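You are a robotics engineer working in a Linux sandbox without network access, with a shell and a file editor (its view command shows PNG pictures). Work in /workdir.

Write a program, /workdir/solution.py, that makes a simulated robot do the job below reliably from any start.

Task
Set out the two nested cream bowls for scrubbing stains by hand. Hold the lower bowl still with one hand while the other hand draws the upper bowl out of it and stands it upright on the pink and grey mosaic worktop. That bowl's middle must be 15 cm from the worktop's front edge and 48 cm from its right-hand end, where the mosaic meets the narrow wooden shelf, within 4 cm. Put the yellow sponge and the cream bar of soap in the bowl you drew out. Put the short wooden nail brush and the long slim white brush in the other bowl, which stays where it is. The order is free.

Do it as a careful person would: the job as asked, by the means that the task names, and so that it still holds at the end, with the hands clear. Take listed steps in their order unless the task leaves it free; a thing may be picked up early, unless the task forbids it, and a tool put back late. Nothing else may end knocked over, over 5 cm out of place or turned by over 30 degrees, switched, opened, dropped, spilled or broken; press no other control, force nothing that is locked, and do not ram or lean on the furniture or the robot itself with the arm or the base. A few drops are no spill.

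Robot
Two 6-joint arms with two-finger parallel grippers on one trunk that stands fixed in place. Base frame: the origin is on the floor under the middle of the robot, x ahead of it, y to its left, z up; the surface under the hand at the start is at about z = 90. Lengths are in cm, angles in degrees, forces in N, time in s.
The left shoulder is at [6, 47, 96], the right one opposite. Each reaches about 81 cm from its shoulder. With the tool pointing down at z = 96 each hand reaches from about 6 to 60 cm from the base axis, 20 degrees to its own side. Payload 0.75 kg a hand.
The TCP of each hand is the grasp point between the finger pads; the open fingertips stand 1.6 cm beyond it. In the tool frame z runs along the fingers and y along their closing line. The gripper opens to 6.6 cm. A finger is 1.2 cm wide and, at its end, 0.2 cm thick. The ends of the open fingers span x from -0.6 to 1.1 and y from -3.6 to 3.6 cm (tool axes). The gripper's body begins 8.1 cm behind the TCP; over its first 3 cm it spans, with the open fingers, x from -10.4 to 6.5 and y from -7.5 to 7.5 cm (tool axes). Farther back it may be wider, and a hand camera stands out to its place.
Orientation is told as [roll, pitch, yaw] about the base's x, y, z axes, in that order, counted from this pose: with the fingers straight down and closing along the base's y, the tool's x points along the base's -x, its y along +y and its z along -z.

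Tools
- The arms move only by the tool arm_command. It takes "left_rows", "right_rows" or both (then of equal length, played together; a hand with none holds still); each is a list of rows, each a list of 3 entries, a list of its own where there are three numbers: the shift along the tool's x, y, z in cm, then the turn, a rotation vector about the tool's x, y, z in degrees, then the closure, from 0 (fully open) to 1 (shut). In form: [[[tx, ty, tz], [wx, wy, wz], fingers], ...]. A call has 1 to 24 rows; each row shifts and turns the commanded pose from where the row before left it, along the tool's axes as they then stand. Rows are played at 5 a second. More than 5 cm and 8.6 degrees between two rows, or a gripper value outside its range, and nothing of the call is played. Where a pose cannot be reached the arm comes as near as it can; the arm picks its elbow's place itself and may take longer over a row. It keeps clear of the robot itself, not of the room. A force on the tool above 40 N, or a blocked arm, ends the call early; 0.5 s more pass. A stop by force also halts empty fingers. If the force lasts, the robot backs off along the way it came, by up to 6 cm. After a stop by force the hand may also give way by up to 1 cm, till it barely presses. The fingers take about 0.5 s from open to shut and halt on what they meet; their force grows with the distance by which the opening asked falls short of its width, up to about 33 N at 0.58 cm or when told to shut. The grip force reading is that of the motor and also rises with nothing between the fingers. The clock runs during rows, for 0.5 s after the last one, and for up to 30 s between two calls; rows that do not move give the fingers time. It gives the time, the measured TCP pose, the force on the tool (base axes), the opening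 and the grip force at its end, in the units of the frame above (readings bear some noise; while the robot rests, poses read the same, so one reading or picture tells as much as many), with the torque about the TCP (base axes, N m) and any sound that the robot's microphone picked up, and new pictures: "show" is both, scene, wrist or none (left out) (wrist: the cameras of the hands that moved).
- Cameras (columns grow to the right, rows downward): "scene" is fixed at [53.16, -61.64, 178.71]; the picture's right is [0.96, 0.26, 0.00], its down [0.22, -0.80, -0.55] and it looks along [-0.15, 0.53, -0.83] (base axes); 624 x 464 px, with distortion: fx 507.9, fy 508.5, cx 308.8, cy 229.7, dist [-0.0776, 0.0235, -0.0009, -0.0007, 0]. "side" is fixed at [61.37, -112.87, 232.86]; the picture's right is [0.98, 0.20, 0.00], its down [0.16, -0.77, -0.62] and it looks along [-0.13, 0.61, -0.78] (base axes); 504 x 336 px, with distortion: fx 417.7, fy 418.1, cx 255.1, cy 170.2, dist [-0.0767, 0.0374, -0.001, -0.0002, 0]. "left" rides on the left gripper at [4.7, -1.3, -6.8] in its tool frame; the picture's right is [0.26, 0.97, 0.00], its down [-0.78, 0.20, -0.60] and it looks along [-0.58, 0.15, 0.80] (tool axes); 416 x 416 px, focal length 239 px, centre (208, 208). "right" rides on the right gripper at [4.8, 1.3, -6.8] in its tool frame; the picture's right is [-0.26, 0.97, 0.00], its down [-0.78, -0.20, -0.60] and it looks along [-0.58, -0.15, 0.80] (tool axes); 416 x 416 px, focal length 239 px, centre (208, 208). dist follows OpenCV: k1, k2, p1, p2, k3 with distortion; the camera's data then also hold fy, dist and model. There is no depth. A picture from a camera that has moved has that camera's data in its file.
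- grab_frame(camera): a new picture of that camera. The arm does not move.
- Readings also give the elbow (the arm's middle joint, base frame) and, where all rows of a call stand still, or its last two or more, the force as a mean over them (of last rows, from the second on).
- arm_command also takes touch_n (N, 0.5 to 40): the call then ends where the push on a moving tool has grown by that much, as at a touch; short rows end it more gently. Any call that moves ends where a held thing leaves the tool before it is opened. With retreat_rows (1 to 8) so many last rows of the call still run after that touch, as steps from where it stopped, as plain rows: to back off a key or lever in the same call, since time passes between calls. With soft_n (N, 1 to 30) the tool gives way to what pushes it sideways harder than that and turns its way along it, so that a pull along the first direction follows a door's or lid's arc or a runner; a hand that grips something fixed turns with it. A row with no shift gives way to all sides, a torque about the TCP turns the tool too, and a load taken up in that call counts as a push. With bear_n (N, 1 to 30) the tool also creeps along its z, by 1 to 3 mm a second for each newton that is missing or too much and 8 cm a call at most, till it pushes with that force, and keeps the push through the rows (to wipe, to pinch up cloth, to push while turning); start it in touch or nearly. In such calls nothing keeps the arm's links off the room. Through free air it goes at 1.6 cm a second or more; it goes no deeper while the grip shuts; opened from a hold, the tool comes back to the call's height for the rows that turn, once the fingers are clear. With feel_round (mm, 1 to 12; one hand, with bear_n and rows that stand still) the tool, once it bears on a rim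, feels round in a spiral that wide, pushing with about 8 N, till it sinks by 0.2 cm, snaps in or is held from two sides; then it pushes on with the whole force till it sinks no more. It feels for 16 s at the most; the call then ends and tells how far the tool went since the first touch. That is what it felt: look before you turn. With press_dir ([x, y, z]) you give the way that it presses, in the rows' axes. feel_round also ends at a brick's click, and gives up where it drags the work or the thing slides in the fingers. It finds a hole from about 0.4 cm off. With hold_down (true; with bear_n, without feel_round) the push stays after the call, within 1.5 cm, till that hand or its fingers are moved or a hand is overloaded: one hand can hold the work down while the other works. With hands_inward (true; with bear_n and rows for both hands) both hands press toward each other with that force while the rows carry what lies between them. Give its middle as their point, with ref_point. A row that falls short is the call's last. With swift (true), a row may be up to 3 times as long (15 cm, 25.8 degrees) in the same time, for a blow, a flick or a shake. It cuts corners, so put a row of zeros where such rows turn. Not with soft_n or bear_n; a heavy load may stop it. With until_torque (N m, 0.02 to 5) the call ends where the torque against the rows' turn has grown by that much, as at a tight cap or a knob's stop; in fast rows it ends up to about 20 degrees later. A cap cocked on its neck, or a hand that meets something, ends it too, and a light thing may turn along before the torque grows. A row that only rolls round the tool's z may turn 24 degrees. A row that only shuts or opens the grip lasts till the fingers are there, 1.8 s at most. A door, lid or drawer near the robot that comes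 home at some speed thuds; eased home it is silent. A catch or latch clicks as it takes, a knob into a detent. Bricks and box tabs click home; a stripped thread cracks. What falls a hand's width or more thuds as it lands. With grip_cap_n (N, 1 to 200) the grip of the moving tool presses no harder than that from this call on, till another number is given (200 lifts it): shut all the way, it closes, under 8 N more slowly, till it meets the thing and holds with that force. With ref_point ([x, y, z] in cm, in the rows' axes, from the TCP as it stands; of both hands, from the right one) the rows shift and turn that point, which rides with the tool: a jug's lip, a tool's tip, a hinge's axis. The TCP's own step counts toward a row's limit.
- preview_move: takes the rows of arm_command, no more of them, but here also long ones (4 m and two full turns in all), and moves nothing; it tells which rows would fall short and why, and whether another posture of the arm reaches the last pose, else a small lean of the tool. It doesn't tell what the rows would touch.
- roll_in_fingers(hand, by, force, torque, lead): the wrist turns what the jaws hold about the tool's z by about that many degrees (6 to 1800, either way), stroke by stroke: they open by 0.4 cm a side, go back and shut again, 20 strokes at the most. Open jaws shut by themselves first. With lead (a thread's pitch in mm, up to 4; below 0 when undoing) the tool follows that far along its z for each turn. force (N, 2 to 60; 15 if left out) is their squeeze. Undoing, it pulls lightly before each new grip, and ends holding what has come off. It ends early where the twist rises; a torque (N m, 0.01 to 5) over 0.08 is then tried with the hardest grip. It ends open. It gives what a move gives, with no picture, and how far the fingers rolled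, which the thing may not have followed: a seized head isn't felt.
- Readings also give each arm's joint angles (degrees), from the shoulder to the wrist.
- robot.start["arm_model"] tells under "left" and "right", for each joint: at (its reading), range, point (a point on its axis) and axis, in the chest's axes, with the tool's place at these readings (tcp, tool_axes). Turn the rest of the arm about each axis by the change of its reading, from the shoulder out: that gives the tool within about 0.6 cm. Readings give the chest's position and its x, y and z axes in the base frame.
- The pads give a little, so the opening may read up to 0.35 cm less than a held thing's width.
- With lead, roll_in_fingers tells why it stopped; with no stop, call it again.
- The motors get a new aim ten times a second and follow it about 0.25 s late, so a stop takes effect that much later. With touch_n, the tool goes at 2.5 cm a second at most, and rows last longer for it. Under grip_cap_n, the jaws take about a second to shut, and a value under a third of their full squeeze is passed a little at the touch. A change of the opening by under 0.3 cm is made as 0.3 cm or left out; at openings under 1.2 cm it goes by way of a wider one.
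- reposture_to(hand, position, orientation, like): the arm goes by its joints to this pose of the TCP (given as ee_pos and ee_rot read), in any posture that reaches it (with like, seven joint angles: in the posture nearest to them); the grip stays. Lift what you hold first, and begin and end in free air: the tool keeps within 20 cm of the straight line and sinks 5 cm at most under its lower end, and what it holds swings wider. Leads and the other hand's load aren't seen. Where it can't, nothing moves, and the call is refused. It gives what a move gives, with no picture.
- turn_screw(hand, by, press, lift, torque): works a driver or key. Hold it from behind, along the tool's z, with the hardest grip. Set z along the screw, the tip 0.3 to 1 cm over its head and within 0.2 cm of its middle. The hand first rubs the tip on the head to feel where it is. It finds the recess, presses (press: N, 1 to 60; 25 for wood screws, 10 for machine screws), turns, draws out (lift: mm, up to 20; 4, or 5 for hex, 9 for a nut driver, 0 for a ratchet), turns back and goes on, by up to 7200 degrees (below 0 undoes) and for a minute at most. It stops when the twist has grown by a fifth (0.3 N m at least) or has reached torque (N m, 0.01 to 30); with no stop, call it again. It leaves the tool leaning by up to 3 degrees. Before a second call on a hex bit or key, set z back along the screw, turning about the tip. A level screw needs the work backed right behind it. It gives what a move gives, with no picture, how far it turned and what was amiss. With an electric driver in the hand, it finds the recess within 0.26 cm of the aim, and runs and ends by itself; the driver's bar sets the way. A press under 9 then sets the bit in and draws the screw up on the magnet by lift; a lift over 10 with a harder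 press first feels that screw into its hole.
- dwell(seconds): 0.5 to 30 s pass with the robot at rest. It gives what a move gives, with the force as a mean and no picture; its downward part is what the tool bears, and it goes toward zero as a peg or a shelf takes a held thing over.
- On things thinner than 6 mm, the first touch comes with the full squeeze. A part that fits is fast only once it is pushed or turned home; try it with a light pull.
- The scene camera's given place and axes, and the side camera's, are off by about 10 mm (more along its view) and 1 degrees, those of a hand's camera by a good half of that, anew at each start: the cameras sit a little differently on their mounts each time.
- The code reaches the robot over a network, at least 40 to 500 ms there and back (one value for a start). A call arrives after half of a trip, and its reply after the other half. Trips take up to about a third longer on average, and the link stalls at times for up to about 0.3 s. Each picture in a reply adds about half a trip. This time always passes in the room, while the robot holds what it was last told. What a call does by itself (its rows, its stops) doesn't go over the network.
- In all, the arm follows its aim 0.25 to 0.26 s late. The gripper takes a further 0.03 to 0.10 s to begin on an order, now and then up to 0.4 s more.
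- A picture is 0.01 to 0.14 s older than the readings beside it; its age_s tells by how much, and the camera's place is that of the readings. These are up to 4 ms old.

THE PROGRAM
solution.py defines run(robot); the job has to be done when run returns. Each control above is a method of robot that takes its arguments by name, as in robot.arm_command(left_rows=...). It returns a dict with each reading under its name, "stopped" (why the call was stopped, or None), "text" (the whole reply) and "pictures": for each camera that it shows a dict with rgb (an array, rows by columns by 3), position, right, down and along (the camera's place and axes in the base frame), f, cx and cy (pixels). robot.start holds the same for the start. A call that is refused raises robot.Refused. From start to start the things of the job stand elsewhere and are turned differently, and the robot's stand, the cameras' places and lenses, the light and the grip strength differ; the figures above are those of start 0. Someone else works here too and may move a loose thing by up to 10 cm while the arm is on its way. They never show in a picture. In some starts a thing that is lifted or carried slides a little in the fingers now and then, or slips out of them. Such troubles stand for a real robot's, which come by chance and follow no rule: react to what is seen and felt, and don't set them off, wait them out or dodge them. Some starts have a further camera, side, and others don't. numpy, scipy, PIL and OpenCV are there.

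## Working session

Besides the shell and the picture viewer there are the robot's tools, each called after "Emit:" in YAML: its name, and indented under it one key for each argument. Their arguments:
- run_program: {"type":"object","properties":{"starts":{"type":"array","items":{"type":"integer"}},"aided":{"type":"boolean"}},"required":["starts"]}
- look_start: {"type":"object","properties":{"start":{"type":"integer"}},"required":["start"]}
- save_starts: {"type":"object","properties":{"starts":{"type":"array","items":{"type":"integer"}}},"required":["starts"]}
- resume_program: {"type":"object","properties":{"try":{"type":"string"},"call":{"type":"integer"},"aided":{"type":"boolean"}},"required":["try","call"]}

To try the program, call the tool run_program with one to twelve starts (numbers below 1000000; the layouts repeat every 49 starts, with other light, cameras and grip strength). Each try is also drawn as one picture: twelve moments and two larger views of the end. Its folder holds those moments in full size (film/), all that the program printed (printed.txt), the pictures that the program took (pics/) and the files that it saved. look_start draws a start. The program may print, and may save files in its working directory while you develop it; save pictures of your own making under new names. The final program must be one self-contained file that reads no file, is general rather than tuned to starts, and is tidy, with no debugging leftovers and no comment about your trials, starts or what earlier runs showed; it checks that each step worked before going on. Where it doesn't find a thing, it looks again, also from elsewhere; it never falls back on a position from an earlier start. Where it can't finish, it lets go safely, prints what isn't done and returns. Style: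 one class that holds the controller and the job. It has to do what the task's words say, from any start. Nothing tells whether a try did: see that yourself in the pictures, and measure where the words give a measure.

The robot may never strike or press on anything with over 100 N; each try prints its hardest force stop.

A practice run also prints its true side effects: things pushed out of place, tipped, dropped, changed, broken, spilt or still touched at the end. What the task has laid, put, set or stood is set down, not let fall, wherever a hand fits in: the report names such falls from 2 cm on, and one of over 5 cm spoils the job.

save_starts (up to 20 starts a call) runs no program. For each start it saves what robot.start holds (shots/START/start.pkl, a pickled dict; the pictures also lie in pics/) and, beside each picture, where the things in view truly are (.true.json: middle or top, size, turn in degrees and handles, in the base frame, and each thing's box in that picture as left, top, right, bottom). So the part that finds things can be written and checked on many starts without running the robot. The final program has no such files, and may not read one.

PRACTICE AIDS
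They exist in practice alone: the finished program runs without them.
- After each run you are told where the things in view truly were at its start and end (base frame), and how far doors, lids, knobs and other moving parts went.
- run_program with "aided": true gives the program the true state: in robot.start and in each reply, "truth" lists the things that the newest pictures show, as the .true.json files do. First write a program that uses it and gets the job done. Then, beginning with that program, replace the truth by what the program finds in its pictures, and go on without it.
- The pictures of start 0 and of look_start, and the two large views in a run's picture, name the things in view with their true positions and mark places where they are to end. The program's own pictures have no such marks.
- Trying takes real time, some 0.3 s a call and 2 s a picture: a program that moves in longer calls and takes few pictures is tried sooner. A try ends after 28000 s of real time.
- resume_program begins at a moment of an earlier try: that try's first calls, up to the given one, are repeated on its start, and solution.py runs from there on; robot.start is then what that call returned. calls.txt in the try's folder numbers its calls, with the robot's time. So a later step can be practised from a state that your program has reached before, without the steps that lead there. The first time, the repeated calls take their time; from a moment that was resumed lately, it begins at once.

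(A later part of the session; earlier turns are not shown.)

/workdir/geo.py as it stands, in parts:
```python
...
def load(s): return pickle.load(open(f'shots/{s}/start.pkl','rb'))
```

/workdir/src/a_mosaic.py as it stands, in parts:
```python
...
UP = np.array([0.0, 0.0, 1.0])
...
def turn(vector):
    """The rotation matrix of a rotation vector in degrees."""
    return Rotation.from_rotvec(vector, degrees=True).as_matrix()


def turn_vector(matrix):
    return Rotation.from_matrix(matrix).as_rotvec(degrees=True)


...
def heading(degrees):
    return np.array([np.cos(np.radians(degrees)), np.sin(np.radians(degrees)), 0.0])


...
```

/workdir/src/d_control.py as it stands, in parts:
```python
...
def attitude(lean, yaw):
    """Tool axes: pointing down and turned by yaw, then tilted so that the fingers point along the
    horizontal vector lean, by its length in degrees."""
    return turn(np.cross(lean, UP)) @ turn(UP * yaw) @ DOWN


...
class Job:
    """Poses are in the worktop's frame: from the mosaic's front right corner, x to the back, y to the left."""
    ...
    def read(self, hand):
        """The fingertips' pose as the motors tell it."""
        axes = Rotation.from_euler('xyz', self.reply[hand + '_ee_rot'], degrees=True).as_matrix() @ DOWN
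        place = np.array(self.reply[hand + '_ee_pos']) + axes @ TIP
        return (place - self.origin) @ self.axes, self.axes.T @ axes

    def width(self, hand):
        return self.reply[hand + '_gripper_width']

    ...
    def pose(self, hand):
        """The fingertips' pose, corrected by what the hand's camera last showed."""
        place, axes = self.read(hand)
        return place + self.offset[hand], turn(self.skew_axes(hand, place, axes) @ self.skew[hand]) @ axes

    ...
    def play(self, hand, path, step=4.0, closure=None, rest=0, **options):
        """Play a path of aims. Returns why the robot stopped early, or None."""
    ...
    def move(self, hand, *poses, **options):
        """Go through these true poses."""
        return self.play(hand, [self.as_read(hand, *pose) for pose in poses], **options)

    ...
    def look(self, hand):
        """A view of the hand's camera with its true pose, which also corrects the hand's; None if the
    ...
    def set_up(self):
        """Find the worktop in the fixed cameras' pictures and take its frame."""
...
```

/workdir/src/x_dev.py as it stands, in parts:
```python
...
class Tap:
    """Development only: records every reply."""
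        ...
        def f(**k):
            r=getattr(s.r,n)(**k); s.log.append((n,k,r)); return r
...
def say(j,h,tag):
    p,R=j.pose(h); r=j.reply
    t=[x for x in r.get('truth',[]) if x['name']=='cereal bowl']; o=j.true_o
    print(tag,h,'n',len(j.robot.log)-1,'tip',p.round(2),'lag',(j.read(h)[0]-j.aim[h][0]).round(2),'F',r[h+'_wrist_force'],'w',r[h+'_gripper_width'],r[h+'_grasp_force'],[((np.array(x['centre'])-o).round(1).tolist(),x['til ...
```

```bash
cd /workdir && cat src/a_mosaic.py src/b_fingers.py
```

```text
import cv2
import numpy as np
from scipy.ndimage import map_coordinates
from scipy.optimize import least_squares
from scipy.spatial.transform import Rotation

# The mosaic as seen from the robot: '#' is a pink tile, '.' a grey one.
TILES = """
.##..#.###.##.##.#.#..#
.##.#.#..##.#.#.##.#..#
.##.#.#.######...##.###
..#.#.#.##.#..#.#.#.##.
.###.#####.#...######.#
###..##.###.##..#.##.#.
#.#..##.#.#.#.###.#.###
###.#.####.#..#.##.#.#.
.##.#.##.##.#.#.##.####
#.##.##.###.###.#.##.##
#..##?????#.#.##.#.#.#.
##.#.?????.#.#..##.#.##
.#.#.##..#.##.#..#.#.#.
.#..#####.????.###.##.#
##.##..#...???.#.##.#..
#####.#.#.????.##.#.#..
#.####.#.#.??.##.#.#.#.
#.##.###..#.###.#...##.
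.#.###.##.##.#.####.#.#
###.#.##...#...###.#.##
"""
PINK = np.array([[c == '#' for c in row[::-1]] for row in TILES.split()[::-1]])
DEPTH, FRONT_WIDTH, BACK_WIDTH = 60.35, 70.6, 68.37
GROUT = 0.45
MAP_SCALE, MAP_MARGIN = 4, 12
UP = np.array([0.0, 0.0, 1.0])


# ---------------------------------------------------------------- geometry

def turn(vector):
    """The rotation matrix of a rotation vector in degrees."""
    return Rotation.from_rotvec(vector, degrees=True).as_matrix()


def turn_vector(matrix):
    return Rotation.from_matrix(matrix).as_rotvec(degrees=True)


def unit(v):
    return np.asarray(v, float) / np.linalg.norm(v)


def heading(degrees):
    return np.array([np.cos(np.radians(degrees)), np.sin(np.radians(degrees)), 0.0])


def make_view(picture, place, axes):
    """A picture with its camera's place and axes (columns: right, down, along)."""
    rgb = np.asarray(picture['rgb'], np.float32)
    return {'rgb': rgb, 'log': np.log(rgb + 6), 'p': place, 'R': axes,
            'f': np.array([picture['f'], picture.get('fy', picture['f'])]),
            'c': np.array([picture['cx'], picture['cy']]),
            'dist': np.array(picture.get('dist', np.zeros(5)), float)}


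def project(view, points):
    d = (np.asarray(points, float) - view['p']) @ view['R']
    xy = np.clip(d[..., :2] / np.maximum(d[..., 2:], 1e-3), -1.5, 1.5)
    if view['dist'].any():
        k1, k2, p1, p2, k3 = view['dist']
        x, y = xy[..., 0], xy[..., 1]
        r = x * x + y * y
        g = 1 + r * (k1 + r * (k2 + r * k3))
        xy = np.stack([x * g + 2 * p1 * x * y + p2 * (r + 2 * x * x),
                       y * g + p1 * (r + 2 * y * y) + 2 * p2 * x * y], -1)
    return xy * view['f'] + view['c']


def rays(view, pixels):
    """Directions through the pixels, in the camera's axes."""
    xy = (np.asarray(pixels, float).reshape(-1, 2) - view['c']) / view['f']
    if view['dist'].any():
        xy = cv2.undistortPoints(xy[:, None], np.eye(3), view['dist'])[:, 0]
    return np.column_stack([xy, np.ones(len(xy))])


def on_plane(view, directions, z=0.0):
    d = directions @ view['R'].T
    return view['p'] + d * ((z - view['p'][2]) / np.minimum(d[..., 2], -1e-3))[..., None]


def nudged(view, change):
    """The view turned by change[:3] and shifted by change[3:]."""
    return {**view, 'R': turn(change[:3]) @ view['R'], 'p': view['p'] + change[3:]}


def sample(image, pixels):
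    return map_coordinates(image, [pixels[..., 1], pixels[..., 0]], order=1, mode='nearest')


def in_picture(view, pixels, margin=2):
    size = np.array(view['rgb'].shape[1::-1])
    return np.all((pixels > margin) & (pixels < size - 1 - margin), -1)


def blur(image, sigma):
    return cv2.GaussianBlur(image, (0, 0), sigma)


# ---------------------------------------------------------------- the mosaic

def tile_point(row, column):
    """The worktop point at these tile counts from the front edge and the right-hand end."""
    u, v = np.broadcast_arrays(row / PINK.shape[0], column / PINK.shape[1])
    return np.stack([u * DEPTH, v * (FRONT_WIDTH + u * (BACK_WIDTH - FRONT_WIDTH)), 0 * u], -1)


def tile_counts(points):
    u = points[..., 0] / DEPTH
    v = points[..., 1] / (FRONT_WIDTH + np.clip(u, 0, 1) * (BACK_WIDTH - FRONT_WIDTH))
    return u * PINK.shape[0], v * PINK.shape[1]


def on_mosaic(points, margin=0.0):
    x, y = points[..., 0], points[..., 1]
    width = FRONT_WIDTH + x / DEPTH * (BACK_WIDTH - FRONT_WIDTH)
    return (x > -margin) & (x < DEPTH + margin) & (y > -margin) & (y < width + margin)


def on_pink(points, inset=0.0):
    """Whether the points lie on a pink tile, at least inset (in tiles) from its grout line."""
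    row, column = tile_counts(points)
    pink = PINK[np.clip(row, 0, PINK.shape[0] - 1).astype(int),
                np.clip(column, 0, PINK.shape[1] - 1).astype(int)]
    inner = np.maximum(abs(row % 1 - 0.5), abs(column % 1 - 0.5)) < 0.5 - inset
    return pink & inner & on_mosaic(points)


def ground_grid(x_range, y_range, scale):
    x, y = np.meshgrid(np.arange(*x_range, 1 / scale), np.arange(*y_range, 1 / scale), indexing='ij')
    return np.stack([x, y, 0 * x], -1)


def pink_map(sigma):
    grid = ground_grid((-MAP_MARGIN, DEPTH + MAP_MARGIN), (-MAP_MARGIN, FRONT_WIDTH + MAP_MARGIN), MAP_SCALE)
    return blur(on_pink(grid, 0.05).astype(np.float32), sigma * MAP_SCALE)


def pink_borders():
    """Points on the sides of the pink tiles, with the direction into the tile."""
    row, column = np.nonzero(PINK)
    points, inward = [], []
    for dr, dc in ((-1, 0), (1, 0), (0, -1), (0, 1)):
        for along in (-0.2, 0.2):
            r, c = row + 0.5 + dr / 2 + along * dc, column + 0.5 + dc / 2 + along * dr
            keep = (r > 0) & (r < PINK.shape[0]) & (c > 0) & (c < PINK.shape[1])
            direction = np.tile([-dr, -dc, 0.0], (keep.sum(), 1))
            points.append(tile_point(r[keep], c[keep]) + direction * GROUT / 2)
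            inward.append(direction)
    return np.vstack(points), np.vstack(inward)


PINK_MAPS = {sigma: pink_map(sigma) for sigma in (1.0, 0.5)}
BORDERS, INWARD = pink_borders()


def redness(view):
    return view['log'][..., 0] - view['log'][..., 1]


def find_worktop(view, height):
    """Where the mosaic's front right corner lies in a base-frame view: (place, axes, match)."""
    pattern = PINK_MAPS[0.5][::2, ::2]
    pattern = (pattern - blur(pattern, 6))[2 * MAP_MARGIN:-2 * MAP_MARGIN, 2 * MAP_MARGIN:-2 * MAP_MARGIN]
    grid = ground_grid((-10, 130), (-85, 85), MAP_SCALE / 2)
    red, best = blur(redness(view), 1), None
    for yaw in np.arange(-15, 15.1, 1.5):
        axes = turn(UP * yaw)
        pixels = project(view, grid @ axes.T + UP * height)
        top = sample(red, pixels)
        top = np.clip(top - blur(top, 6), -0.15, 0.15) * in_picture(view, pixels)
        match = cv2.matchTemplate(top.astype(np.float32), pattern, cv2.TM_CCORR)
        at = np.unravel_index(match.argmax(), match.shape)
        if best is None or match[at] > best[2]:
            best = axes @ grid[at] + UP * height, axes, match[at]
    return best[:2]


def match_pattern(view, hidden, spread):
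    """Turn and shift a view, by about spread degrees at most, till the tile pattern fits."""
    height, width = hidden.shape
    pixels = np.mgrid[3:width - 3:5, 3:height - 3:5].reshape(2, -1).T
    directions = rays(view, pixels)
    ground = on_plane(view, directions)
    colour = blur(view['log'], 1.2)[pixels[:, 1], pixels[:, 0]]
    steep = view['p'][2] / np.linalg.norm(ground - view['p'], axis=1)
    keep = on_mosaic(ground, -0.5) & (steep > 0.35) & ~hidden[pixels[:, 1], pixels[:, 0]]
    if keep.sum() < 150:
        return view, 0.0
    yellow = colour[:, 1] - colour[:, 2]
    keep &= (yellow < np.percentile(yellow[keep], 30) + 0.12)
    keep &= colour[:, 0] > np.percentile(colour[keep, 0], 80) - 1.1
    chosen = np.flatnonzero(keep)
    chosen = chosen[np.linspace(0, len(chosen) - 1, min(len(chosen), 1500)).astype(int)]
    directions, red = directions[chosen], (colour[:, 0] - colour[:, 1])[chosen]
    red = np.clip(red, *np.percentile(red, [15, 85]))
    red = (red - red.mean()) / (red.std() + 1e-6)

    def expected(change, sigma):
        at = (on_plane(nudged(view, change), directions)[:, :2] + MAP_MARGIN) * MAP_SCALE
        value = sample(PINK_MAPS[sigma], at[:, ::-1])
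        return (value - value.mean()) / (value.std() + 1e-6)

    def settle(change, sigma):
        weight = np.repeat([2 / spread, 1.0], 3)
        return least_squares(lambda c: np.r_[expected(c + change, sigma) - red, (c + change) * weight],
                             np.zeros(6), jac=lambda c: numeric_jacobian(
                                 lambda k: np.r_[expected(k + change, sigma) - red, (k + change) * weight], c, 0.05),
                             max_nfev=12).x + change

    tilts = np.arange(-spread, spread + 0.1, 1.5)
    guesses = [np.array([a, b, c, 0, 0, 0]) for a in tilts for b in tilts for c in tilts[1::2]]
    guesses.sort(key=lambda g: -expected(g, 1.0) @ red)
    seeds = [np.zeros(6)]
    for guess in guesses:
        if len(seeds) < 4 and all(abs(guess - s)[:2].max() > 2 for s in seeds[1:]):
            seeds.append(guess)
    fits = [settle(settle(seed, 1.0), 0.5) for seed in seeds]
    scores = [expected(fit, 0.5) @ red / len(red) for fit in fits]
    return nudged(view, fits[int(np.argmax(scores))]), max(scores)


def numeric_jacobian(function, x, step):
    middle = function(x)
    return np.column_stack([(function(x + step * e) - middle) / step for e in np.eye(len(x))])


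def peak_offset(profiles):
    """For each row: the place of its maximum, between samples and counted from the middle, and its value."""
    n = profiles.shape[1]
    k = np.clip(profiles.argmax(1), 1, n - 2)
    left, middle, right = (profiles[np.arange(len(k)), k + i] for i in (-1, 0, 1))
    fine = 0.5 * (left - right) / np.minimum(left - 2 * middle + right, -1e-9)
    return k + np.clip(fine, -1, 1) - (n - 1) / 2, middle


def match_borders(view, hidden, reach):
    """Refine a view on the sides of the pink tiles. Returns it and the number of sides that agree."""
    pixels = project(view, BORDERS)
    along = np.cross(INWARD, UP)
    tangent = project(view, BORDERS + 0.1 * along) - pixels
    normal = tangent[:, ::-1] * [1, -1] / (np.linalg.norm(tangent, axis=1, keepdims=True) + 1e-9)
    gain = np.sum((project(view, BORDERS + 0.1 * INWARD) - pixels) * normal, 1) / 0.1
    keep = in_picture(view, pixels, 6) & (abs(gain) > 1.6) & (sample(hidden.astype(np.float32), pixels) == 0)
    if keep.sum() < 20:
        return view, 0
    points, inward, along, normal, gain = (a[keep] for a in (BORDERS, INWARD, along, normal, gain))
    steps = np.linspace(-reach - 0.2, reach + 0.2, int(2 * reach / 0.05) + 9)
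    strip = (points[:, None, None] + steps[None, :, None, None] * inward[:, None, None]
             + np.linspace(-0.4, 0.4, 5)[None, None, :, None] * along[:, None, None])
    profile = sample(blur(view['log'][..., 1], 0.6), project(view, strip)).mean(2)
    offset, drop = peak_offset(profile[:, :-6] - profile[:, 6:])
    good = (drop > 0.06) & (drop < 1.1) & (abs(offset) * 0.05 < reach)
    if good.sum() < 20:
        return view, 0
    seen = project(view, points + inward * offset[:, None] * (steps[1] - steps[0]))
    points, normal, gain, seen = points[good], normal[good], gain[good], seen[good]
    scale = np.sign(gain) / np.hypot(0.25, 0.03 * gain)

    def misfit(x):
        gap = np.sum((project(nudged(view, x[:6]), points) - seen) * normal, 1)
        return (gap + x[6] * gain) * scale + x[7]

    fit = least_squares(misfit, np.zeros(8), loss='cauchy', f_scale=reach * 3)
    return nudged(view, fit.x[:6]), int(np.sum(abs(fit.fun) < 1.5))


def register(view, hidden, spread):
    """The view with its camera's true pose over the worktop, or None if the mosaic isn't recognised."""
    view, score = match_pattern(view, hidden, spread)
    if score < 0.5:
        return None
    for reach in (0.6, 0.3):
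        view, agreeing = match_borders(view, hidden, reach)
    view['quality'] = (round(float(score), 2), agreeing)
    return view if agreeing >= 50 else None


# ---------------------------------------------------------------- the fingers

# Poses of a hand are those of the point between its fingertips, which lies here in the tool frame.
TIP = np.array([0.37, 0.0, 1.55])
# A finger's outline from that point (y from its pad): the corners of its end, then one on each long side.
FINGER = np.array([[0.5, 0.02, 0.045], [-0.5, -0.015, -0.045], [1.0, 1.24, -2.6], [-1.44, 0.25, -2.6]])


def finger_outline(width):
    """Points along the outline of both fingers, each with a second point farther along the same edge."""
    points, ahead = [], []
    for side in (-1, 1):
        near, far, back, inner = (FINGER + [0, width / 2, 0]) * [1, side, 1]
        for a, b, shares in ((back, near, np.linspace(0, 0.75, 12)), (near, far, np.linspace(0.15, 0.85, 6)),
                             (far, inner, np.linspace(0.08, 1, 14))):
            points.append(a + shares[:, None] * (b - a))
            ahead.append(points[-1] + side * 0.01 * (b - a))
    return np.vstack(points), np.vstack(ahead)


def fit_mount(views, width):
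    """A hand camera's true place on its gripper, from views in the hand's frame, and the share of the
    fingers' outline that agrees."""
    given = views[0]
    image = np.mean([v['log'][..., 0] for v in views], 0)
    points, ahead = finger_outline(width)

    def outline(view, shift=0.0):
        pixels = project(view, points - shift)
        tangent = project(view, ahead - shift) - pixels
        return pixels, tangent[..., ::-1] * [-1, 1] / np.linalg.norm(tangent, axis=-1, keepdims=True)

    def refine(change):
        for reach in (5, 3, 2, 2):
            pixels, outward = outline(nudged(given, change))
            steps = np.arange(-reach - 1, reach + 1.1, 0.5)
            profile = sample(sharp, pixels[:, None] + steps[:, None] * outward[:, None])
            offset, rise = peak_offset(profile[:, 4:] - profile[:, :-4])
            good = (rise > 0.08) & in_picture(given, pixels, 5)
            seen = pixels + outward * offset[:, None] * 0.5
            fit = least_squares(lambda x: np.r_[np.sum((project(nudged(given, x), points) - seen) * outward, 1)[good],
                                                x[:3] * reach / 2], change, loss='soft_l1', f_scale=0.5)
            change = fit.x
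        return nudged(given, change), np.sum(abs(fit.fun[:-3]) < 0.8) / len(points)

    span = np.arange(-2.1, 2.11, 0.15)
    shifts = np.stack(np.meshgrid(span, span[2:-2], span), -1).reshape(-1, 1, 3)
    pixels, outward = outline(given, shifts)
    sharp, soft = blur(image, 0.8), blur(image, 1.5)
    rise = sample(soft, pixels + 3 * outward) - sample(soft, pixels - 3 * outward)
    score = np.mean(np.clip(rise, -0.3, 0.3) * in_picture(given, pixels), 1)
    return max((refine(np.r_[0, 0, 0, shifts[k, 0]]) for k in np.argsort(-score)[:6]), key=lambda fit: fit[1])


def finger_mask(mount, width):
    """Where the fingers and their holders stand in a hand camera's picture."""
    mask = np.zeros(mount['rgb'].shape[:2], np.uint8)
    near, far, back, inner = FINGER
    finger = [near, far, near + 1.9 * (back - near), far + 3.0 * (inner - far), (1.5, 0.5, -5.0), (-2.5, 3.5, -6.5)]
    holder = [(1.4, 1.4, -3.8), (1.4, 2.4, -3.8), (2.0, 0.5, -5.2), (2.0, 3.5, -5.2), (0.5, 0.5, -7), (0.5, 4.0, -7)]
    for side in (-1, 1):
        for corners in (finger, holder):
            pixels = project(mount, (np.array(corners) + [0, width / 2, 0]) * [1, side, 1])
            cv2.fillConvexPoly(mask, cv2.convexHull(pixels.round().astype(np.int32)), 1)
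    return cv2.dilate(mask, np.ones((7, 7), np.uint8)) > 0
```

```bash
cd /workdir && cat src/x_dev.py src/x_exp1.py; cat runs/006_start0/printed.txt; ls runs/006_start0 runs/006_start0/pics
```

```text
import pickle
class Tap:
    """Development only: records every reply."""
    def __init__(s,robot): s.r=robot; s.start=robot.start; s.Refused=robot.Refused; s.log=[('start',{},robot.start)]
    def __getattr__(s,n):
        def f(**k):
            r=getattr(s.r,n)(**k); s.log.append((n,k,r)); return r
        return f
def say(j,h,tag):
    p,R=j.pose(h); r=j.reply
    t=[x for x in r.get('truth',[]) if x['name']=='cereal bowl']; o=j.true_o
    print(tag,h,'n',len(j.robot.log)-1,'tip',p.round(2),'lag',(j.read(h)[0]-j.aim[h][0]).round(2),'F',r[h+'_wrist_force'],'w',r[h+'_gripper_width'],r[h+'_grasp_force'],[((np.array(x['centre'])-o).round(1).tolist(),x['tilt']) for x in t],r['stopped'] or '')
def run(robot):
    j=Job(Tap(robot)); T=robot.start['truth']; w=[t for t in T if t['name']=='mosaic worktop'][0]['top']; j.true_o=np.array([w[0]-26,w[1]-34,90])
    B=np.array([t for t in T if t['name']=='cereal bowl'][0]['centre'])-j.true_o; B[2]=0
    j.set_up(); print(j.origin-j.true_o)
    h='right'
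    j.move('left',(np.array([10,62,22.]),attitude(np.zeros(3),0)))
    j.move(h,(np.array([10,10,20.]),attitude(np.zeros(3),20))); j.look(h)
    j.move(h,(np.array([14,14,16.]),attitude(np.zeros(3),10))); j.look(h); print(j.mount_fit,j.offset,j.skew)
    az=-100; out=heading(az); tilt=TILT
    R=attitude(-out*tilt,az+90)
    print(R.round(2),j.posture(h,B+out*7.5+UP*7,R))
    W=2.5
    def at(r,z): return B+out*r+UP*z-R[:,1]*W/2*np.sign(R[:,1]@-out)
    j.move(h,(at(9.5,11),R)); j.look(h); say(j,h,'near')
    j.move(h,(at(8.2,8.2),R),closure=1-W/6.6,step=1.5); j.look(h); say(j,h,'near')
    j.settle(h,at(7.6,7.8),R,.1); j.look(h); say(j,h,'pre')
    for r,z in((7.3,7.4),(7.1,7.1),(7.0,6.9),(6.95,6.7),(6.9,6.5),(6.85,6.3),(6.8,6.1)):
        j.settle(h,at(r,z),R,.08,3); v=j.look(h); 
        p,Rr=j.pose(h); f=p+Rr[:,1]*j.width(h)/2*np.sign(R[:,1]@-out)-B
        say(j,h,'in %s %s: r %.2f z %.2f'%(r,z,f@out,f[2]))
    j.picture('scene')
    for W in(2.0,1.5,1.0,.6):
        j.play(h,[(j.aim[h][0]+R[:,1]*.25*np.sign(R[:,1]@-out),j.aim[h][1])],closure=1-W/6.6,rest=1); j.look(h); say(j,h,'close')
    j.set_fingers(h,0,rest=6,grip_cap_n=10); j.look(h); say(j,h,'shut'); j.picture('scene')
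    j.shift(h,out*.8,step=.3); j.look(h); say(j,h,'pull')
    j.shift(h,out*.8,step=.3); j.look(h); say(j,h,'pull')
    pickle.dump(j.robot.log,open('log.pkl','wb'))
    print('-'*1500)
TILT=33
[-0.33832157 -0.07144569  0.        ]
{'left': 0.0, 'right': np.float64(0.984375)} {'left': array([0., 0., 0.]), 'right': array([-0.29073231, -0.25759815, -0.03225923])} {'left': array([0., 0., 0.]), 'right': array([0.70752419, 0.70008488, 1.07100435])}
[[-0.98  0.15  0.09]
 [ 0.17  0.83  0.54]
 [-0.    0.54 -0.84]] (np.float64(19.81624697572174), np.float64(47.00990963839741), np.float64(30.97099516625735))
near right n 7 tip [12.79 18.56  9.63] lag [ 0.04 -0.13 -0.72] F [12.4, 9.3, 1.1] w 6.6 0.1 [([14.7, 29.0, 3.4], 0), ([14.7, 29.0, 5.9], 0)] 
near right n 9 tip [13.14 19.72  8.33] lag [ 0.04 -0.16  0.85] F [1.0, 0.1, 6.1] w 2.51 0.1 [([14.7, 29.0, 3.4], 0), ([14.7, 29.0, 5.9], 0)] 
pre right n 11 tip [13.22 20.55  7.06] lag [ 0.08 -0.15  0.78] F [1.8, 0.2, 6.4] w 2.51 0.0 [([14.7, 29.0, 3.4], 0), ([14.7, 29.0, 5.9], 0)] 
in 7.3 7.4: r 7.34 z 7.10 right n 15 tip [13.12 20.76  6.41] lag [-0.28 -0.05  0.19] F [-7.4, -4.4, -1.7] w 2.51 0.1 [([14.7, 29.0, 3.4], 0), ([14.7, 29.0, 5.9], 0)] 
in 7.1 7.1: r 7.07 z 7.18 right n 19 tip [13.42 20.98  6.49] lag [-0.04 -0.21  0.3 ] F [-1.0, -2.1, 2.8] w 2.51 0.0 [([14.7, 29.0, 3.4], 0), ([14.9, 29.2, 5.9], 0)] 
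in 7.0 6.9: r 6.91 z 7.05 right n 23 tip [13.36 21.15  6.35] lag [0.27 0.02 0.82] F [6.0, 2.1, 10.7] w 2.52 0.0 [([14.7, 29.0, 3.4], 0), ([14.8, 29.3, 5.9], 0)] 
in 6.95 6.7: r 6.87 z 7.03 right n 27 tip [13.4  21.2   6.31] lag [0.48 0.17 1.71] F [5.0, -2.1, 18.4] w 2.54 1.1 [([14.7, 29.0, 3.4], 0), ([14.9, 29.4, 5.9], 0)] 
in 6.9 6.5: r 6.80 z 7.02 right n 31 tip [13.42 21.25  6.29] lag [0.73 0.24 3.16] F [3.6, -5.6, 31.0] w 2.57 1.7 [([14.8, 29.1, 3.4], 0), ([14.9, 29.5, 5.9], 0)] 
in 6.85 6.3: r 6.66 z 7.05 right n 35 tip [13.45 21.4   6.33] lag [0. 0. 0.] F [-2.9, -2.5, 1.9] w 2.54 0.6 [([14.8, 29.2, 3.4], 0), ([15.0, 29.6, 5.9], 0)] stopped in row 1 (right hand): the force on the tool passed its limit at 40 N (the readings are from after the stop); the commanded pose is now the measured one
in 6.8 6.1: r 6.68 z 7.00 right n 39 tip [13.52 21.35  6.26] lag [0.56 0.4  2.64] F [3.7, -0.7, 25.2] w 2.59 1.8 [([14.8, 29.2, 3.4], 0), ([15.0, 29.6, 5.9], 0)] 
close right n 42 tip [13.55 21.45  6.35] lag [0.55 0.25 2.58] F [-2.3, -6.3, 19.7] w 2.13 4.5 [([14.8, 29.2, 3.5], 1), ([15.0, 29.5, 5.9], 1)] 
close right n 44 tip [13.58 21.64  6.49] lag [0.55 0.23 2.59] F [-12.3, -11.8, 14.8] w 1.62 3.6 [([14.9, 29.2, 3.5], 1), ([15.0, 29.5, 5.9], 1)] 
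close right n 46 tip [13.6  21.79  6.61] lag [0.53 0.19 2.56] F [-12.9, -12.5, 14.7] w 1.1 3.0 [([14.9, 29.2, 3.5], 2), ([15.0, 29.4, 6.0], 2)] 
close right n 48 tip [13.65 21.95  6.73] lag [0.53 0.14 2.51] F [-12.4, -13.1, 14.5] w 0.7 3.1 [([14.9, 29.2, 3.5], 2), ([15.0, 29.4, 6.0], 2)] 
shut right n 50 tip [13.71 22.06  6.8 ] lag [0.61 0.25 2.61] F [-6.6, -9.1, 18.6] w 0.42 10.2 [([14.9, 29.3, 3.5], 2), ([15.1, 29.4, 6.0], 2)] 
pull right n 53 tip [13.56 21.41  6.4 ] lag [0.6  0.39 2.21] F [-0.2, -4.0, 15.1] w 0.0 26.4 [([14.9, 28.9, 3.9], 9), ([15.1, 28.8, 6.4], 9)] 
pull right n 55 tip [13.34 20.28  5.17] lag [0.52 0.05 0.98] F [4.1, -0.4, 10.8] w 0.0 26.1 [([14.9, 28.4, 4.3], 18), ([15.0, 27.9, 6.7], 18)] 
------------------------------------------------------------------------------------------------------------------------------------------------------------------------------------------------------------------------------------------------------------------------------------------------------------------------------------------------------------------------------------------------------------------------------------------------------------------------------------------------------------------------------------------------------------------------------------------------------------------------------------------------------------------------------------------------------------------------------------------------------------------------------------------------------------------------------------------------------------------------------------------------------------------------------------------------------------------------------------------------------------------------------------------------------------------------------------------------------------------------------------------------------------------------------------------------------------------------------------------------------------------------------------------------------------------------------------------------------------------------------------------------------------------------------------------------------------------------------------------------------------------------------------------------------------
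runs/006_start0:
calls.txt
film
film.png
log.pkl
pics
printed.txt
solution.py

runs/006_start0/pics:
000_left.json
000_left.png
000_right.json
000_right.png
000_scene.json
000_scene.png
000_side.json
000_side.png
003_right.json
003_right.png
006_right.json
006_right.png
008_right.json
008_right.png
010_right.json
010_right.png
013_right.json
013_right.png
017_right.json
017_right.png
022_right.json
022_right.png
026_right.json
026_right.png
031_right.json
031_right.png
036_right.json
036_right.png
040_right.json
040_right.png
045_right.json
045_right.png
046_scene.json
046_scene.png
048_right.json
048_right.png
050_right.json
050_right.png
052_right.json
052_right.png
055_right.json
055_right.png
058_right.json
058_right.png
059_scene.json
059_scene.png
061_right.json
061_right.png
063_right.json
063_right.png
```

```bash
cd /workdir && cat grid.py geo.py summ2.py t2.py kin1.py; python grid.py v/r6.png 3 1.3 runs/006_start0/pics/{010,017,022,026,036,045,052,058,061}_right.png
```

```text
import sys,cv2,numpy as np
def grid(fs,out,n=4,sc=1.0):
    ims=[]
    for f in fs:
        im=cv2.imread(f); im=cv2.resize(im,None,fx=sc,fy=sc,interpolation=cv2.INTER_CUBIC if sc>1 else cv2.INTER_AREA); cv2.putText(im,f.split('/')[-1][:-4],(5,15),0,0.5,(0,255,255),1); ims.append(im)
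    H=max(i.shape[0] for i in ims);W=max(i.shape[1] for i in ims)
    while len(ims)%n: ims.append(np.zeros((H,W,3),np.uint8))
    ims=[np.pad(i,((0,H-i.shape[0]),(0,W-i.shape[1]),(0,0))) for i in ims]
    cv2.imwrite(out,np.vstack([np.hstack(ims[i:i+n]) for i in range(0,len(ims),n)]))
if __name__=='__main__': grid(sys.argv[4:],sys.argv[1],int(sys.argv[2]),float(sys.argv[3]))
import numpy as np, cv2, pickle
def project(c,P):
    d=np.asarray(P,float)-c['position']
    z=d@c['along']; x=d@c['right']/z; y=d@c['down']/z
    if 'dist' in c and c['dist'] is not None:
        k1,k2,p1,p2,k3=c['dist']; r=x*x+y*y; g=1+k1*r+k2*r*r+k3*r**3
        x,y=x*g+2*p1*x*y+p2*(r+2*x*x), y*g+p1*(r+2*y*y)+2*p2*x*y
    return np.stack([c['cx']+c['f']*x,c['cy']+c.get('fy',c['f'])*y],-1)
def top(c,z=90,x0=15,x1=100,y0=-55,y1=55,k=8):
    # picture: up = +x, left = +y
    xs=x1-np.arange(int((x1-x0)*k))/k; ys=y1-np.arange(int((y1-y0)*k))/k
    X,Y=np.meshgrid(xs,ys,indexing='ij')
    uv=project(c,np.stack([X,Y,np.full_like(X,z)],-1)).astype(np.float32)
    return cv2.remap(c['rgb'],uv[...,0],uv[...,1],cv2.INTER_CUBIC)
def load(s): return pickle.load(open(f'shots/{s}/start.pkl','rb'))
import json,pickle,glob,sys
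import numpy as np
def truth(s):
    T={}
    for f in glob.glob(f'shots/{s}/pics/*.true.json'):
        for t in json.load(open(f))['things']:
            n=t['name']
            if n=='cereal bowl': n= 'upper' if t['centre'][2]>94.5 else 'lower'
            T[n]=t
    return T
if __name__=='__main__':
  for s in range(40):
    d=pickle.load(open(f'shots/{s}/start.pkl','rb'))
    T=truth(s)
    w=np.array(T['mosaic worktop']['top'][:2])
    o=w-[23,31]
    f=lambda n:(np.round(np.array(T[n]['centre'][:2])-o,1).tolist(),T[n].get('yaw')) if n in T else None
    print(s,'S' if 'side' in d['pictures'] else '-',w,T['mosaic worktop']['yaw'],T['mosaic worktop']['top'][2],'bowl',f('lower'),'sp',f('sponge'),'soap',f('soap bar'),'nail',f('nail brush'),'stain',f('stain brush'),[n for n in T if n not in('lower','upper','sponge','soap bar','nail brush','stain brush','mosaic worktop','tap spout')])
import sys,time,pickle; sys.path.insert(0,'src')
from a_mosaic import *
from geo import load; from summ2 import truth
def pv(pic,o): return make_view(pic,np.array(pic['position'])-o,np.column_stack([pic['right'],pic['down'],pic['along']]))
def dark(v): return cv2.dilate((blur(v['rgb'].max(2),1.5)<38).astype(np.uint8),np.ones((7,7)))>0
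if __name__=='__main__':
  for s in range(int(sys.argv[1]),int(sys.argv[2])):
    d=load(s); w=truth(s)['mosaic worktop']['top']; o=np.array([w[0]-23-3.23,w[1]-31-3.02,90])
    t=time.time(); c,A=find_worktop(pv(d['pictures']['scene'],0),90); print(s,(c-o).round(1),turn_vector(A)[2].round(1),round(time.time()-t,2))
    for n,pic in d['pictures'].items():
        v=pv(pic,o); t=time.time(); r=register(v,dark(v),7.5 if n in('left','right') else 3)
        if r: print('   ',n,r['quality'],turn_vector(r['R']@v['R'].T).round(2),(r['p']-v['p']).round(2),round(time.time()-t,2))
        else: print('   ',n,None,pic['position'])
import sys,pickle,re
exec(open('src/a_mosaic.py').read()+open('src/b_fingers.py').read())
from base_exp import pose
from summ2 import truth
def tip(r,h):
    q,R=pose(r,h); return q+R@TIP,R
def mount(r,h):
    pic=r['pictures'][h]; q,Rq=tip(r,h)
    return make_view(pic,Rq.T@(pic['position']-q),Rq.T@np.column_stack([pic['right'],pic['down'],pic['along']]))
if __name__=='__main__':
  out={};ims=[]
  for s in(1,4,9):
    L=pickle.load(open(f'runs/005_start{s}/log.pkl','rb'))
    w=truth(s)['mosaic worktop']['top']; o=np.array([w[0]-26,w[1]-34,90])
    for h in('right','left'):
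        rs=[l for l in L if l[1]==h and l[4]['pictures']]
        vs=[mount(l[4],h) for l in rs if l[0]=='rnd']
        fs=[fit_mount(vs[4*k:4*k+3],6.6) for k in range(3)]; m=max(fs,key=lambda t:t[1])[0]
        print(s,h,[(round(q,2),(v['p']-vs[0]['p']).round(2).tolist()) for v,q in fs])
        D=[]
        for l in rs:
            r=l[4]; q,R=tip(r,h); v=make_view(r['pictures'][h],q-o+R@m['p'],R@m['R']); mk=finger_mask(m,r[h+'_gripper_width'])
            if s!=9 and l[0] in('open0.25','open0.5','open0.75'):
                im=v['rgb'].astype(np.uint8)[:,:,::-1].copy(); cv2.drawContours(im,cv2.findContours(mk.astype(np.uint8),0,1)[0],-1,(0,255,0),1); ims.append(im)
            g=register(v,mk,9)
            if g is None: print('none',l[0]); continue
            Rt=g['R']@m['R'].T; pt=g['p']-Rt@m['p']+o; D.append((l[0],r[h+'_joint angles'],q,R,pt,Rt,r[h+'_wrist_force'],l[2],l[3]))
            if s==4 and h=='left': print(l[0],g['quality'],np.round(r[h+'_joint angles']),(pt-q).round(2),turn_vector(R.T@Rt).round(1))
        out[s,h]=D
  pickle.dump(out,open('kin.pkl','wb'))
  cv2.imwrite('v/g.png',cv2.resize(np.vstack([np.hstack(ims[:6]),np.hstack(ims[6:])]),None,fx=.7,fy=.7,interpolation=cv2.INTER_AREA))
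```

View /workdir/v/r6.png

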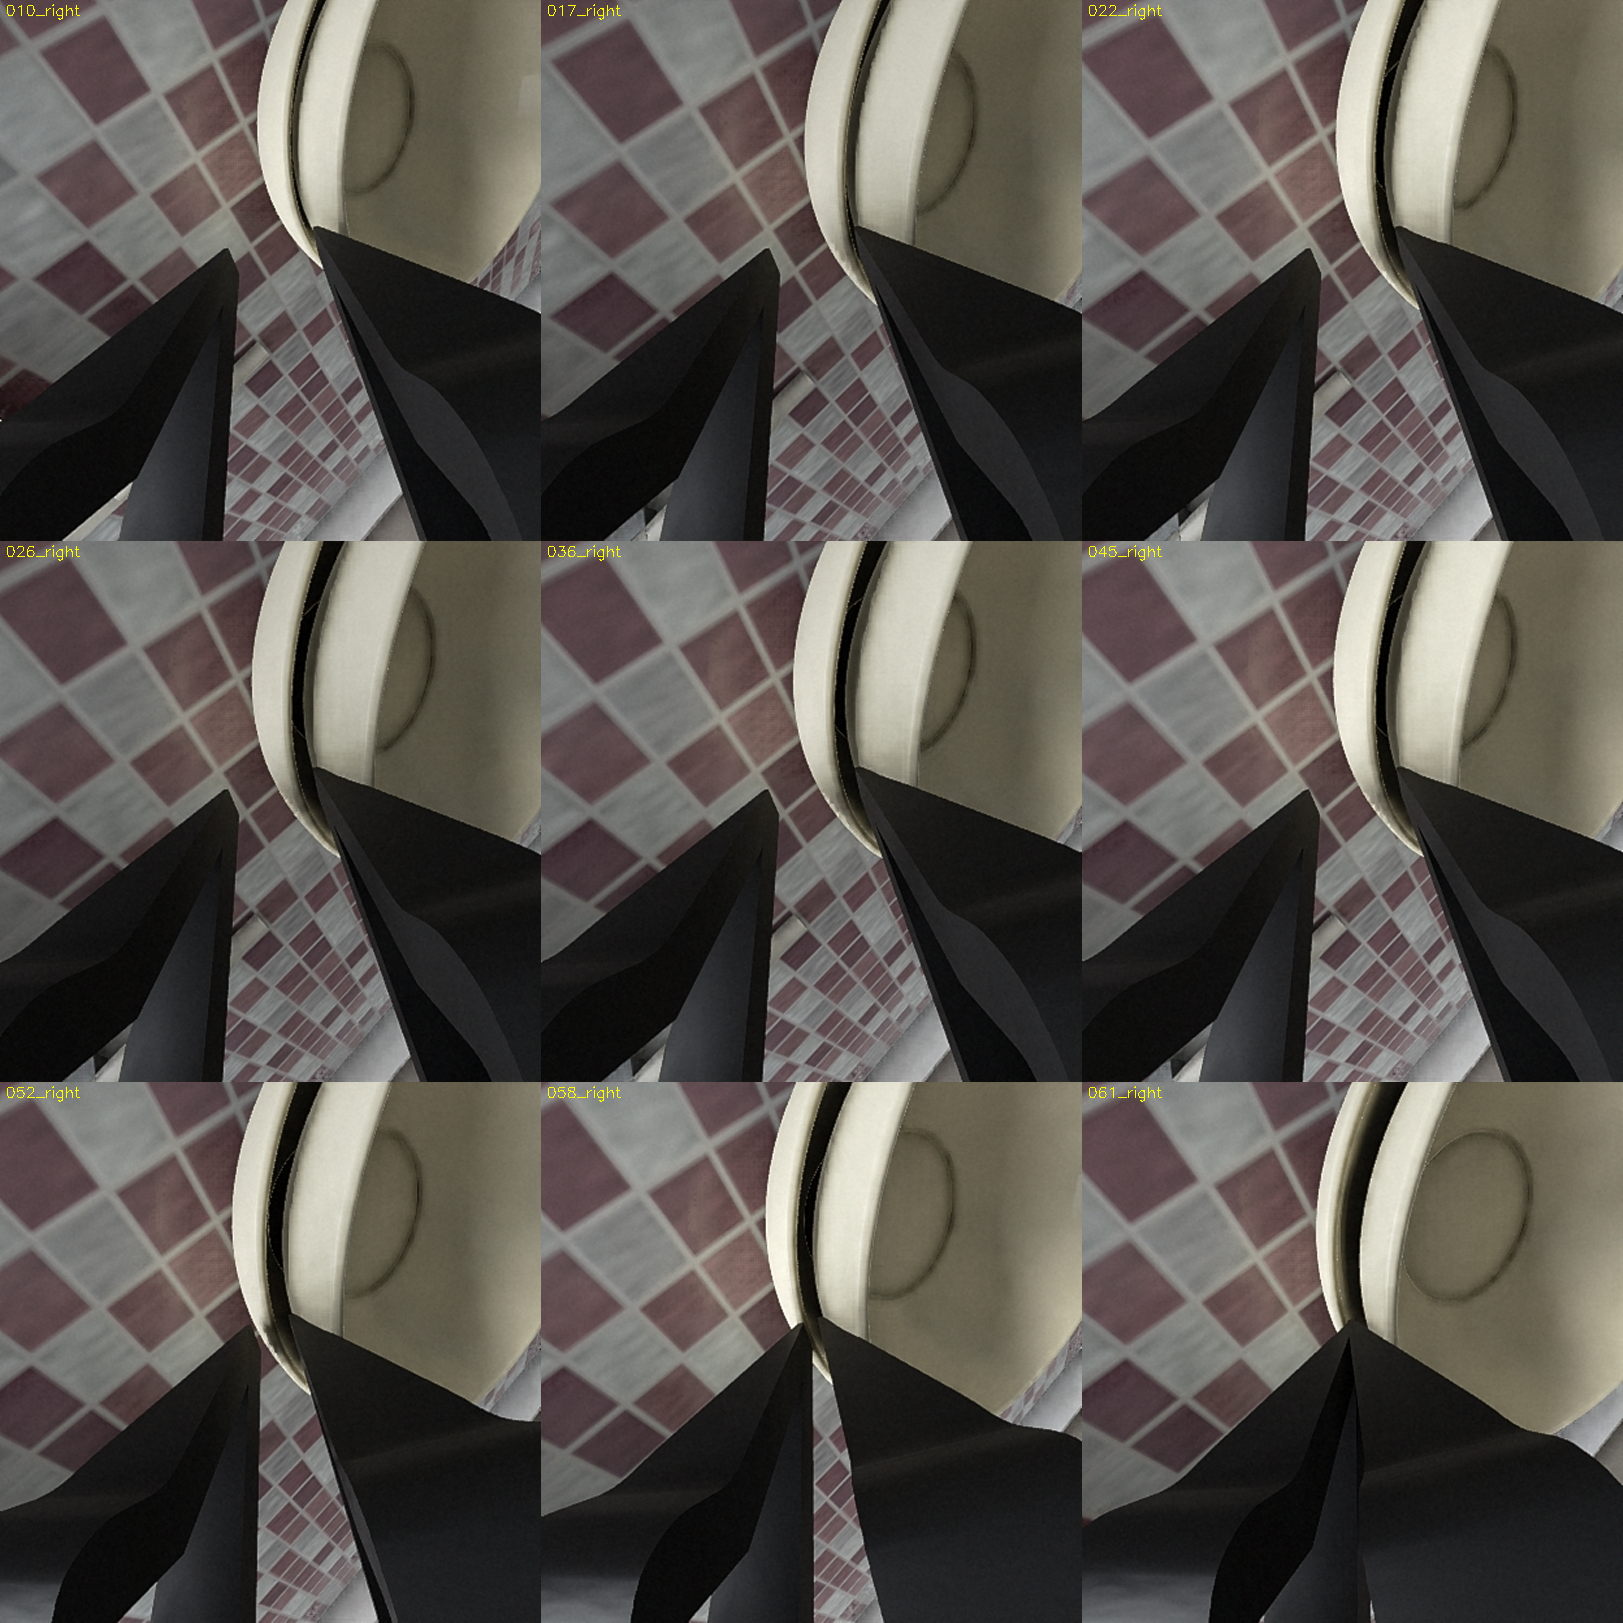

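View /workdir/runs/006_start0/film.png

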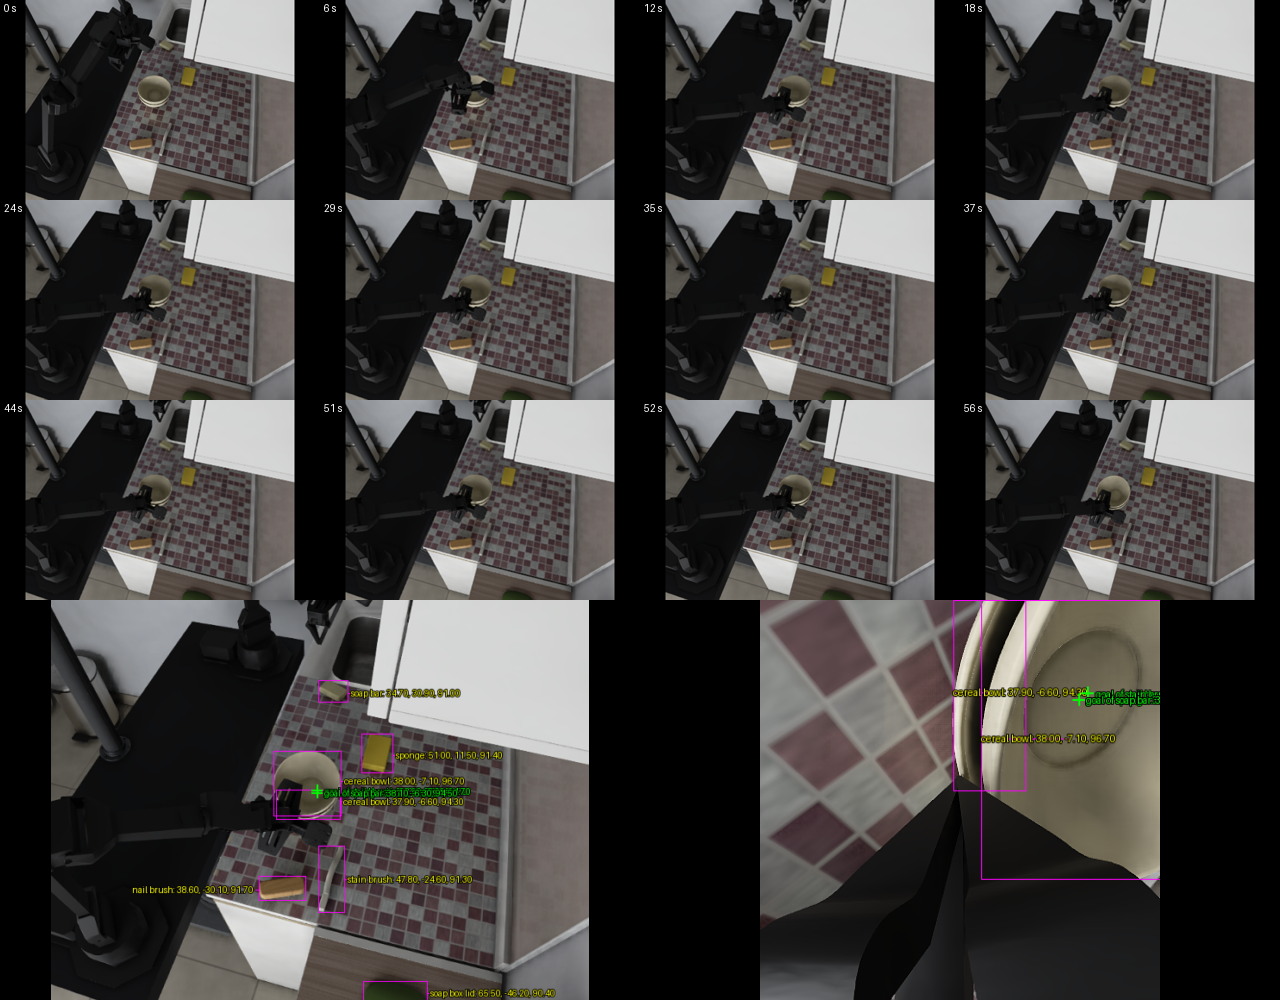

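```bash
cd /workdir && python - <<'E'
import json
for t in json.load(open('shots/0/pics/000_scene.true.json'))['things']: print(t)
E
cat > src/x_exp2.py <<'E'
def creep(j,h,goal,R,tol=.08,n=8,limit=1.3):
    for k in range(n):
        now,Rn=j.pose(h); gap=goal-now
        if np.linalg.norm(gap)<tol: return True
        aim,A=j.aim[h]
        new=aim+gap
        lag=new-j.read(h)[0]
        if lag[2]<-limit and k: return False
        tw=turn_vector(R@Rn.T)
        j.play(h,[(new,turn(tw*(np.linalg.norm(tw)>1.5))@A)],step=1)
    return False
def bowls(j):
    t=sorted([x for x in j.reply.get('truth',[]) if x['name']=='cereal bowl'],key=lambda x:x['centre'][2])
    return [np.array(x['centre'])-j.true_o for x in t]
def run(robot):
    j=Job(Tap(robot)); T=robot.start['truth']; w=[t for t in T if t['name']=='mosaic worktop'][0]['top']; j.true_o=np.array([w[0]-26,w[1]-34,90])
    B=bowls(j)[0]; B[2]=0
    j.set_up()
    h='right'
    j.move('left',(np.array([10,62,22.]),attitude(np.zeros(3),0)))
    j.move(h,(np.array([10,10,20.]),attitude(np.zeros(3),20))); j.look(h)
    j.move(h,(np.array([6,14,12.]),attitude(np.zeros(3),10))); j.look(h); print(j.mount_fit,j.offset,j.skew)
    R=attitude(np.zeros(3),10)
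    j.move(h,(np.array([6,14,2.]),R),closure=.6); j.look(h)
    for z in (1.0,.6,.3,0,-.3):
        ok=creep(j,h,np.array([6,14,z]),R,n=3,limit=1.8); j.look(h); say(j,h,'table %s %s'%(z,ok))
    j.move(h,(np.array([6,14,12.]),R))
    az=-110; out=heading(az); W=2.5
    for tilt in (45,38,28):
        R=attitude(-out*tilt,az+90); sg=np.sign(R[:,1]@-out)
        def at(r,z): return B+out*r+UP*z-R[:,1]*W/2*sg
        def tell(tag):
            p,Rr=j.pose(h); f=p+Rr[:,1]*j.width(h)/2*sg-B; b=bowls(j)
            say(j,h,'%s: r %.2f z %.2f tilt %.1f'%(tag,f@out,f[2],np.degrees(np.arccos(-Rr[2,2]))))
        j.move(h,(at(9.5,11),R),closure=1-W/6.6); j.look(h); B=bowls(j)[0]; B[2]=0
        j.move(h,(at(8.6,8.8),R),step=1.5); j.look(h)
        for r,z in((7.6,7.8),(7.1,7.6),(6.7,7.5),(6.95,7.2),(6.95,6.9),(6.9,6.6),(6.85,6.3),(6.8,6.0)):
            ok=creep(j,h,at(r,z),R); j.look(h); tell('t%d in %s %s %s'%(tilt,r,z,ok))
            if not ok and z<7: break
        p,_=j.pose(h); j.move(h,(p+UP*1.5+out*.6,R),(at(9.5,11),R),step=.5)
    pickle.dump(j.robot.log,open('log.pkl','wb'))
    print('-'*1500)
E
cat src/a_mosaic.py src/b_fingers.py src/d_control.py src/x_dev.py src/x_exp2.py > solution.py
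```

```text
{'name': 'cereal bowl', 'centre': [37.7, -6.0, 93.4], 'size': [15.0, 14.8, 6.8], 'yaw': -90.0, 'tilt': 0, 'foot_top_z': [90.0, 96.8], 'box': [261, 214, 337, 249]}
{'name': 'cereal bowl', 'centre': [37.7, -6.0, 95.9], 'size': [15.0, 14.8, 6.8], 'yaw': -108.0, 'tilt': 0, 'foot_top_z': [92.5, 99.3], 'box': [260, 175, 338, 243]}
{'name': 'mosaic worktop', 'top': [49.0, -1.0, 90.0], 'size': [62.0, 46.0], 'yaw': -90.0}
{'name': 'nail brush', 'centre': [38.6, -30.1, 91.7], 'size': [9.5, 3.6, 3.4], 'yaw': 24.0, 'tilt': 0, 'foot_top_z': [90.0, 93.4], 'box': [241, 320, 295, 348]}
{'name': 'stain brush', 'centre': [47.8, -24.6, 91.3], 'size': [1.9, 15.6, 2.6], 'yaw': 177.0, 'tilt': 0, 'foot_top_z': [89.9, 92.6], 'box': [310, 285, 340, 362]}
{'name': 'sponge', 'centre': [51.0, 11.5, 91.4], 'corners': [[53.9, 6.6, 91.4], [53.9, 15.3, 91.1], [48.1, 15.3, 91.1], [48.1, 6.6, 91.1]], 'top_z': 93.6, 'box': [360, 155, 396, 200]}
{'name': 'soap bar', 'centre': [34.7, 30.9, 91.0], 'size': [4.6, 7.4, 2.0], 'yaw': 67.0, 'tilt': 0, 'foot_top_z': [90.0, 92.0], 'box': [310, 93, 344, 118]}
{'name': 'tap spout', 'centre': [70.5, 54.1, 114.8], 'handles': [[68.4, 54.1, 119.8]], 'moves': 'turns', 'axis': [0.0, 0.0, 1.0], 'pivot': [78.2, 54.1, 101.0], 'now': 0.0, 'shut_open': [0.0, 40.0]}
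```

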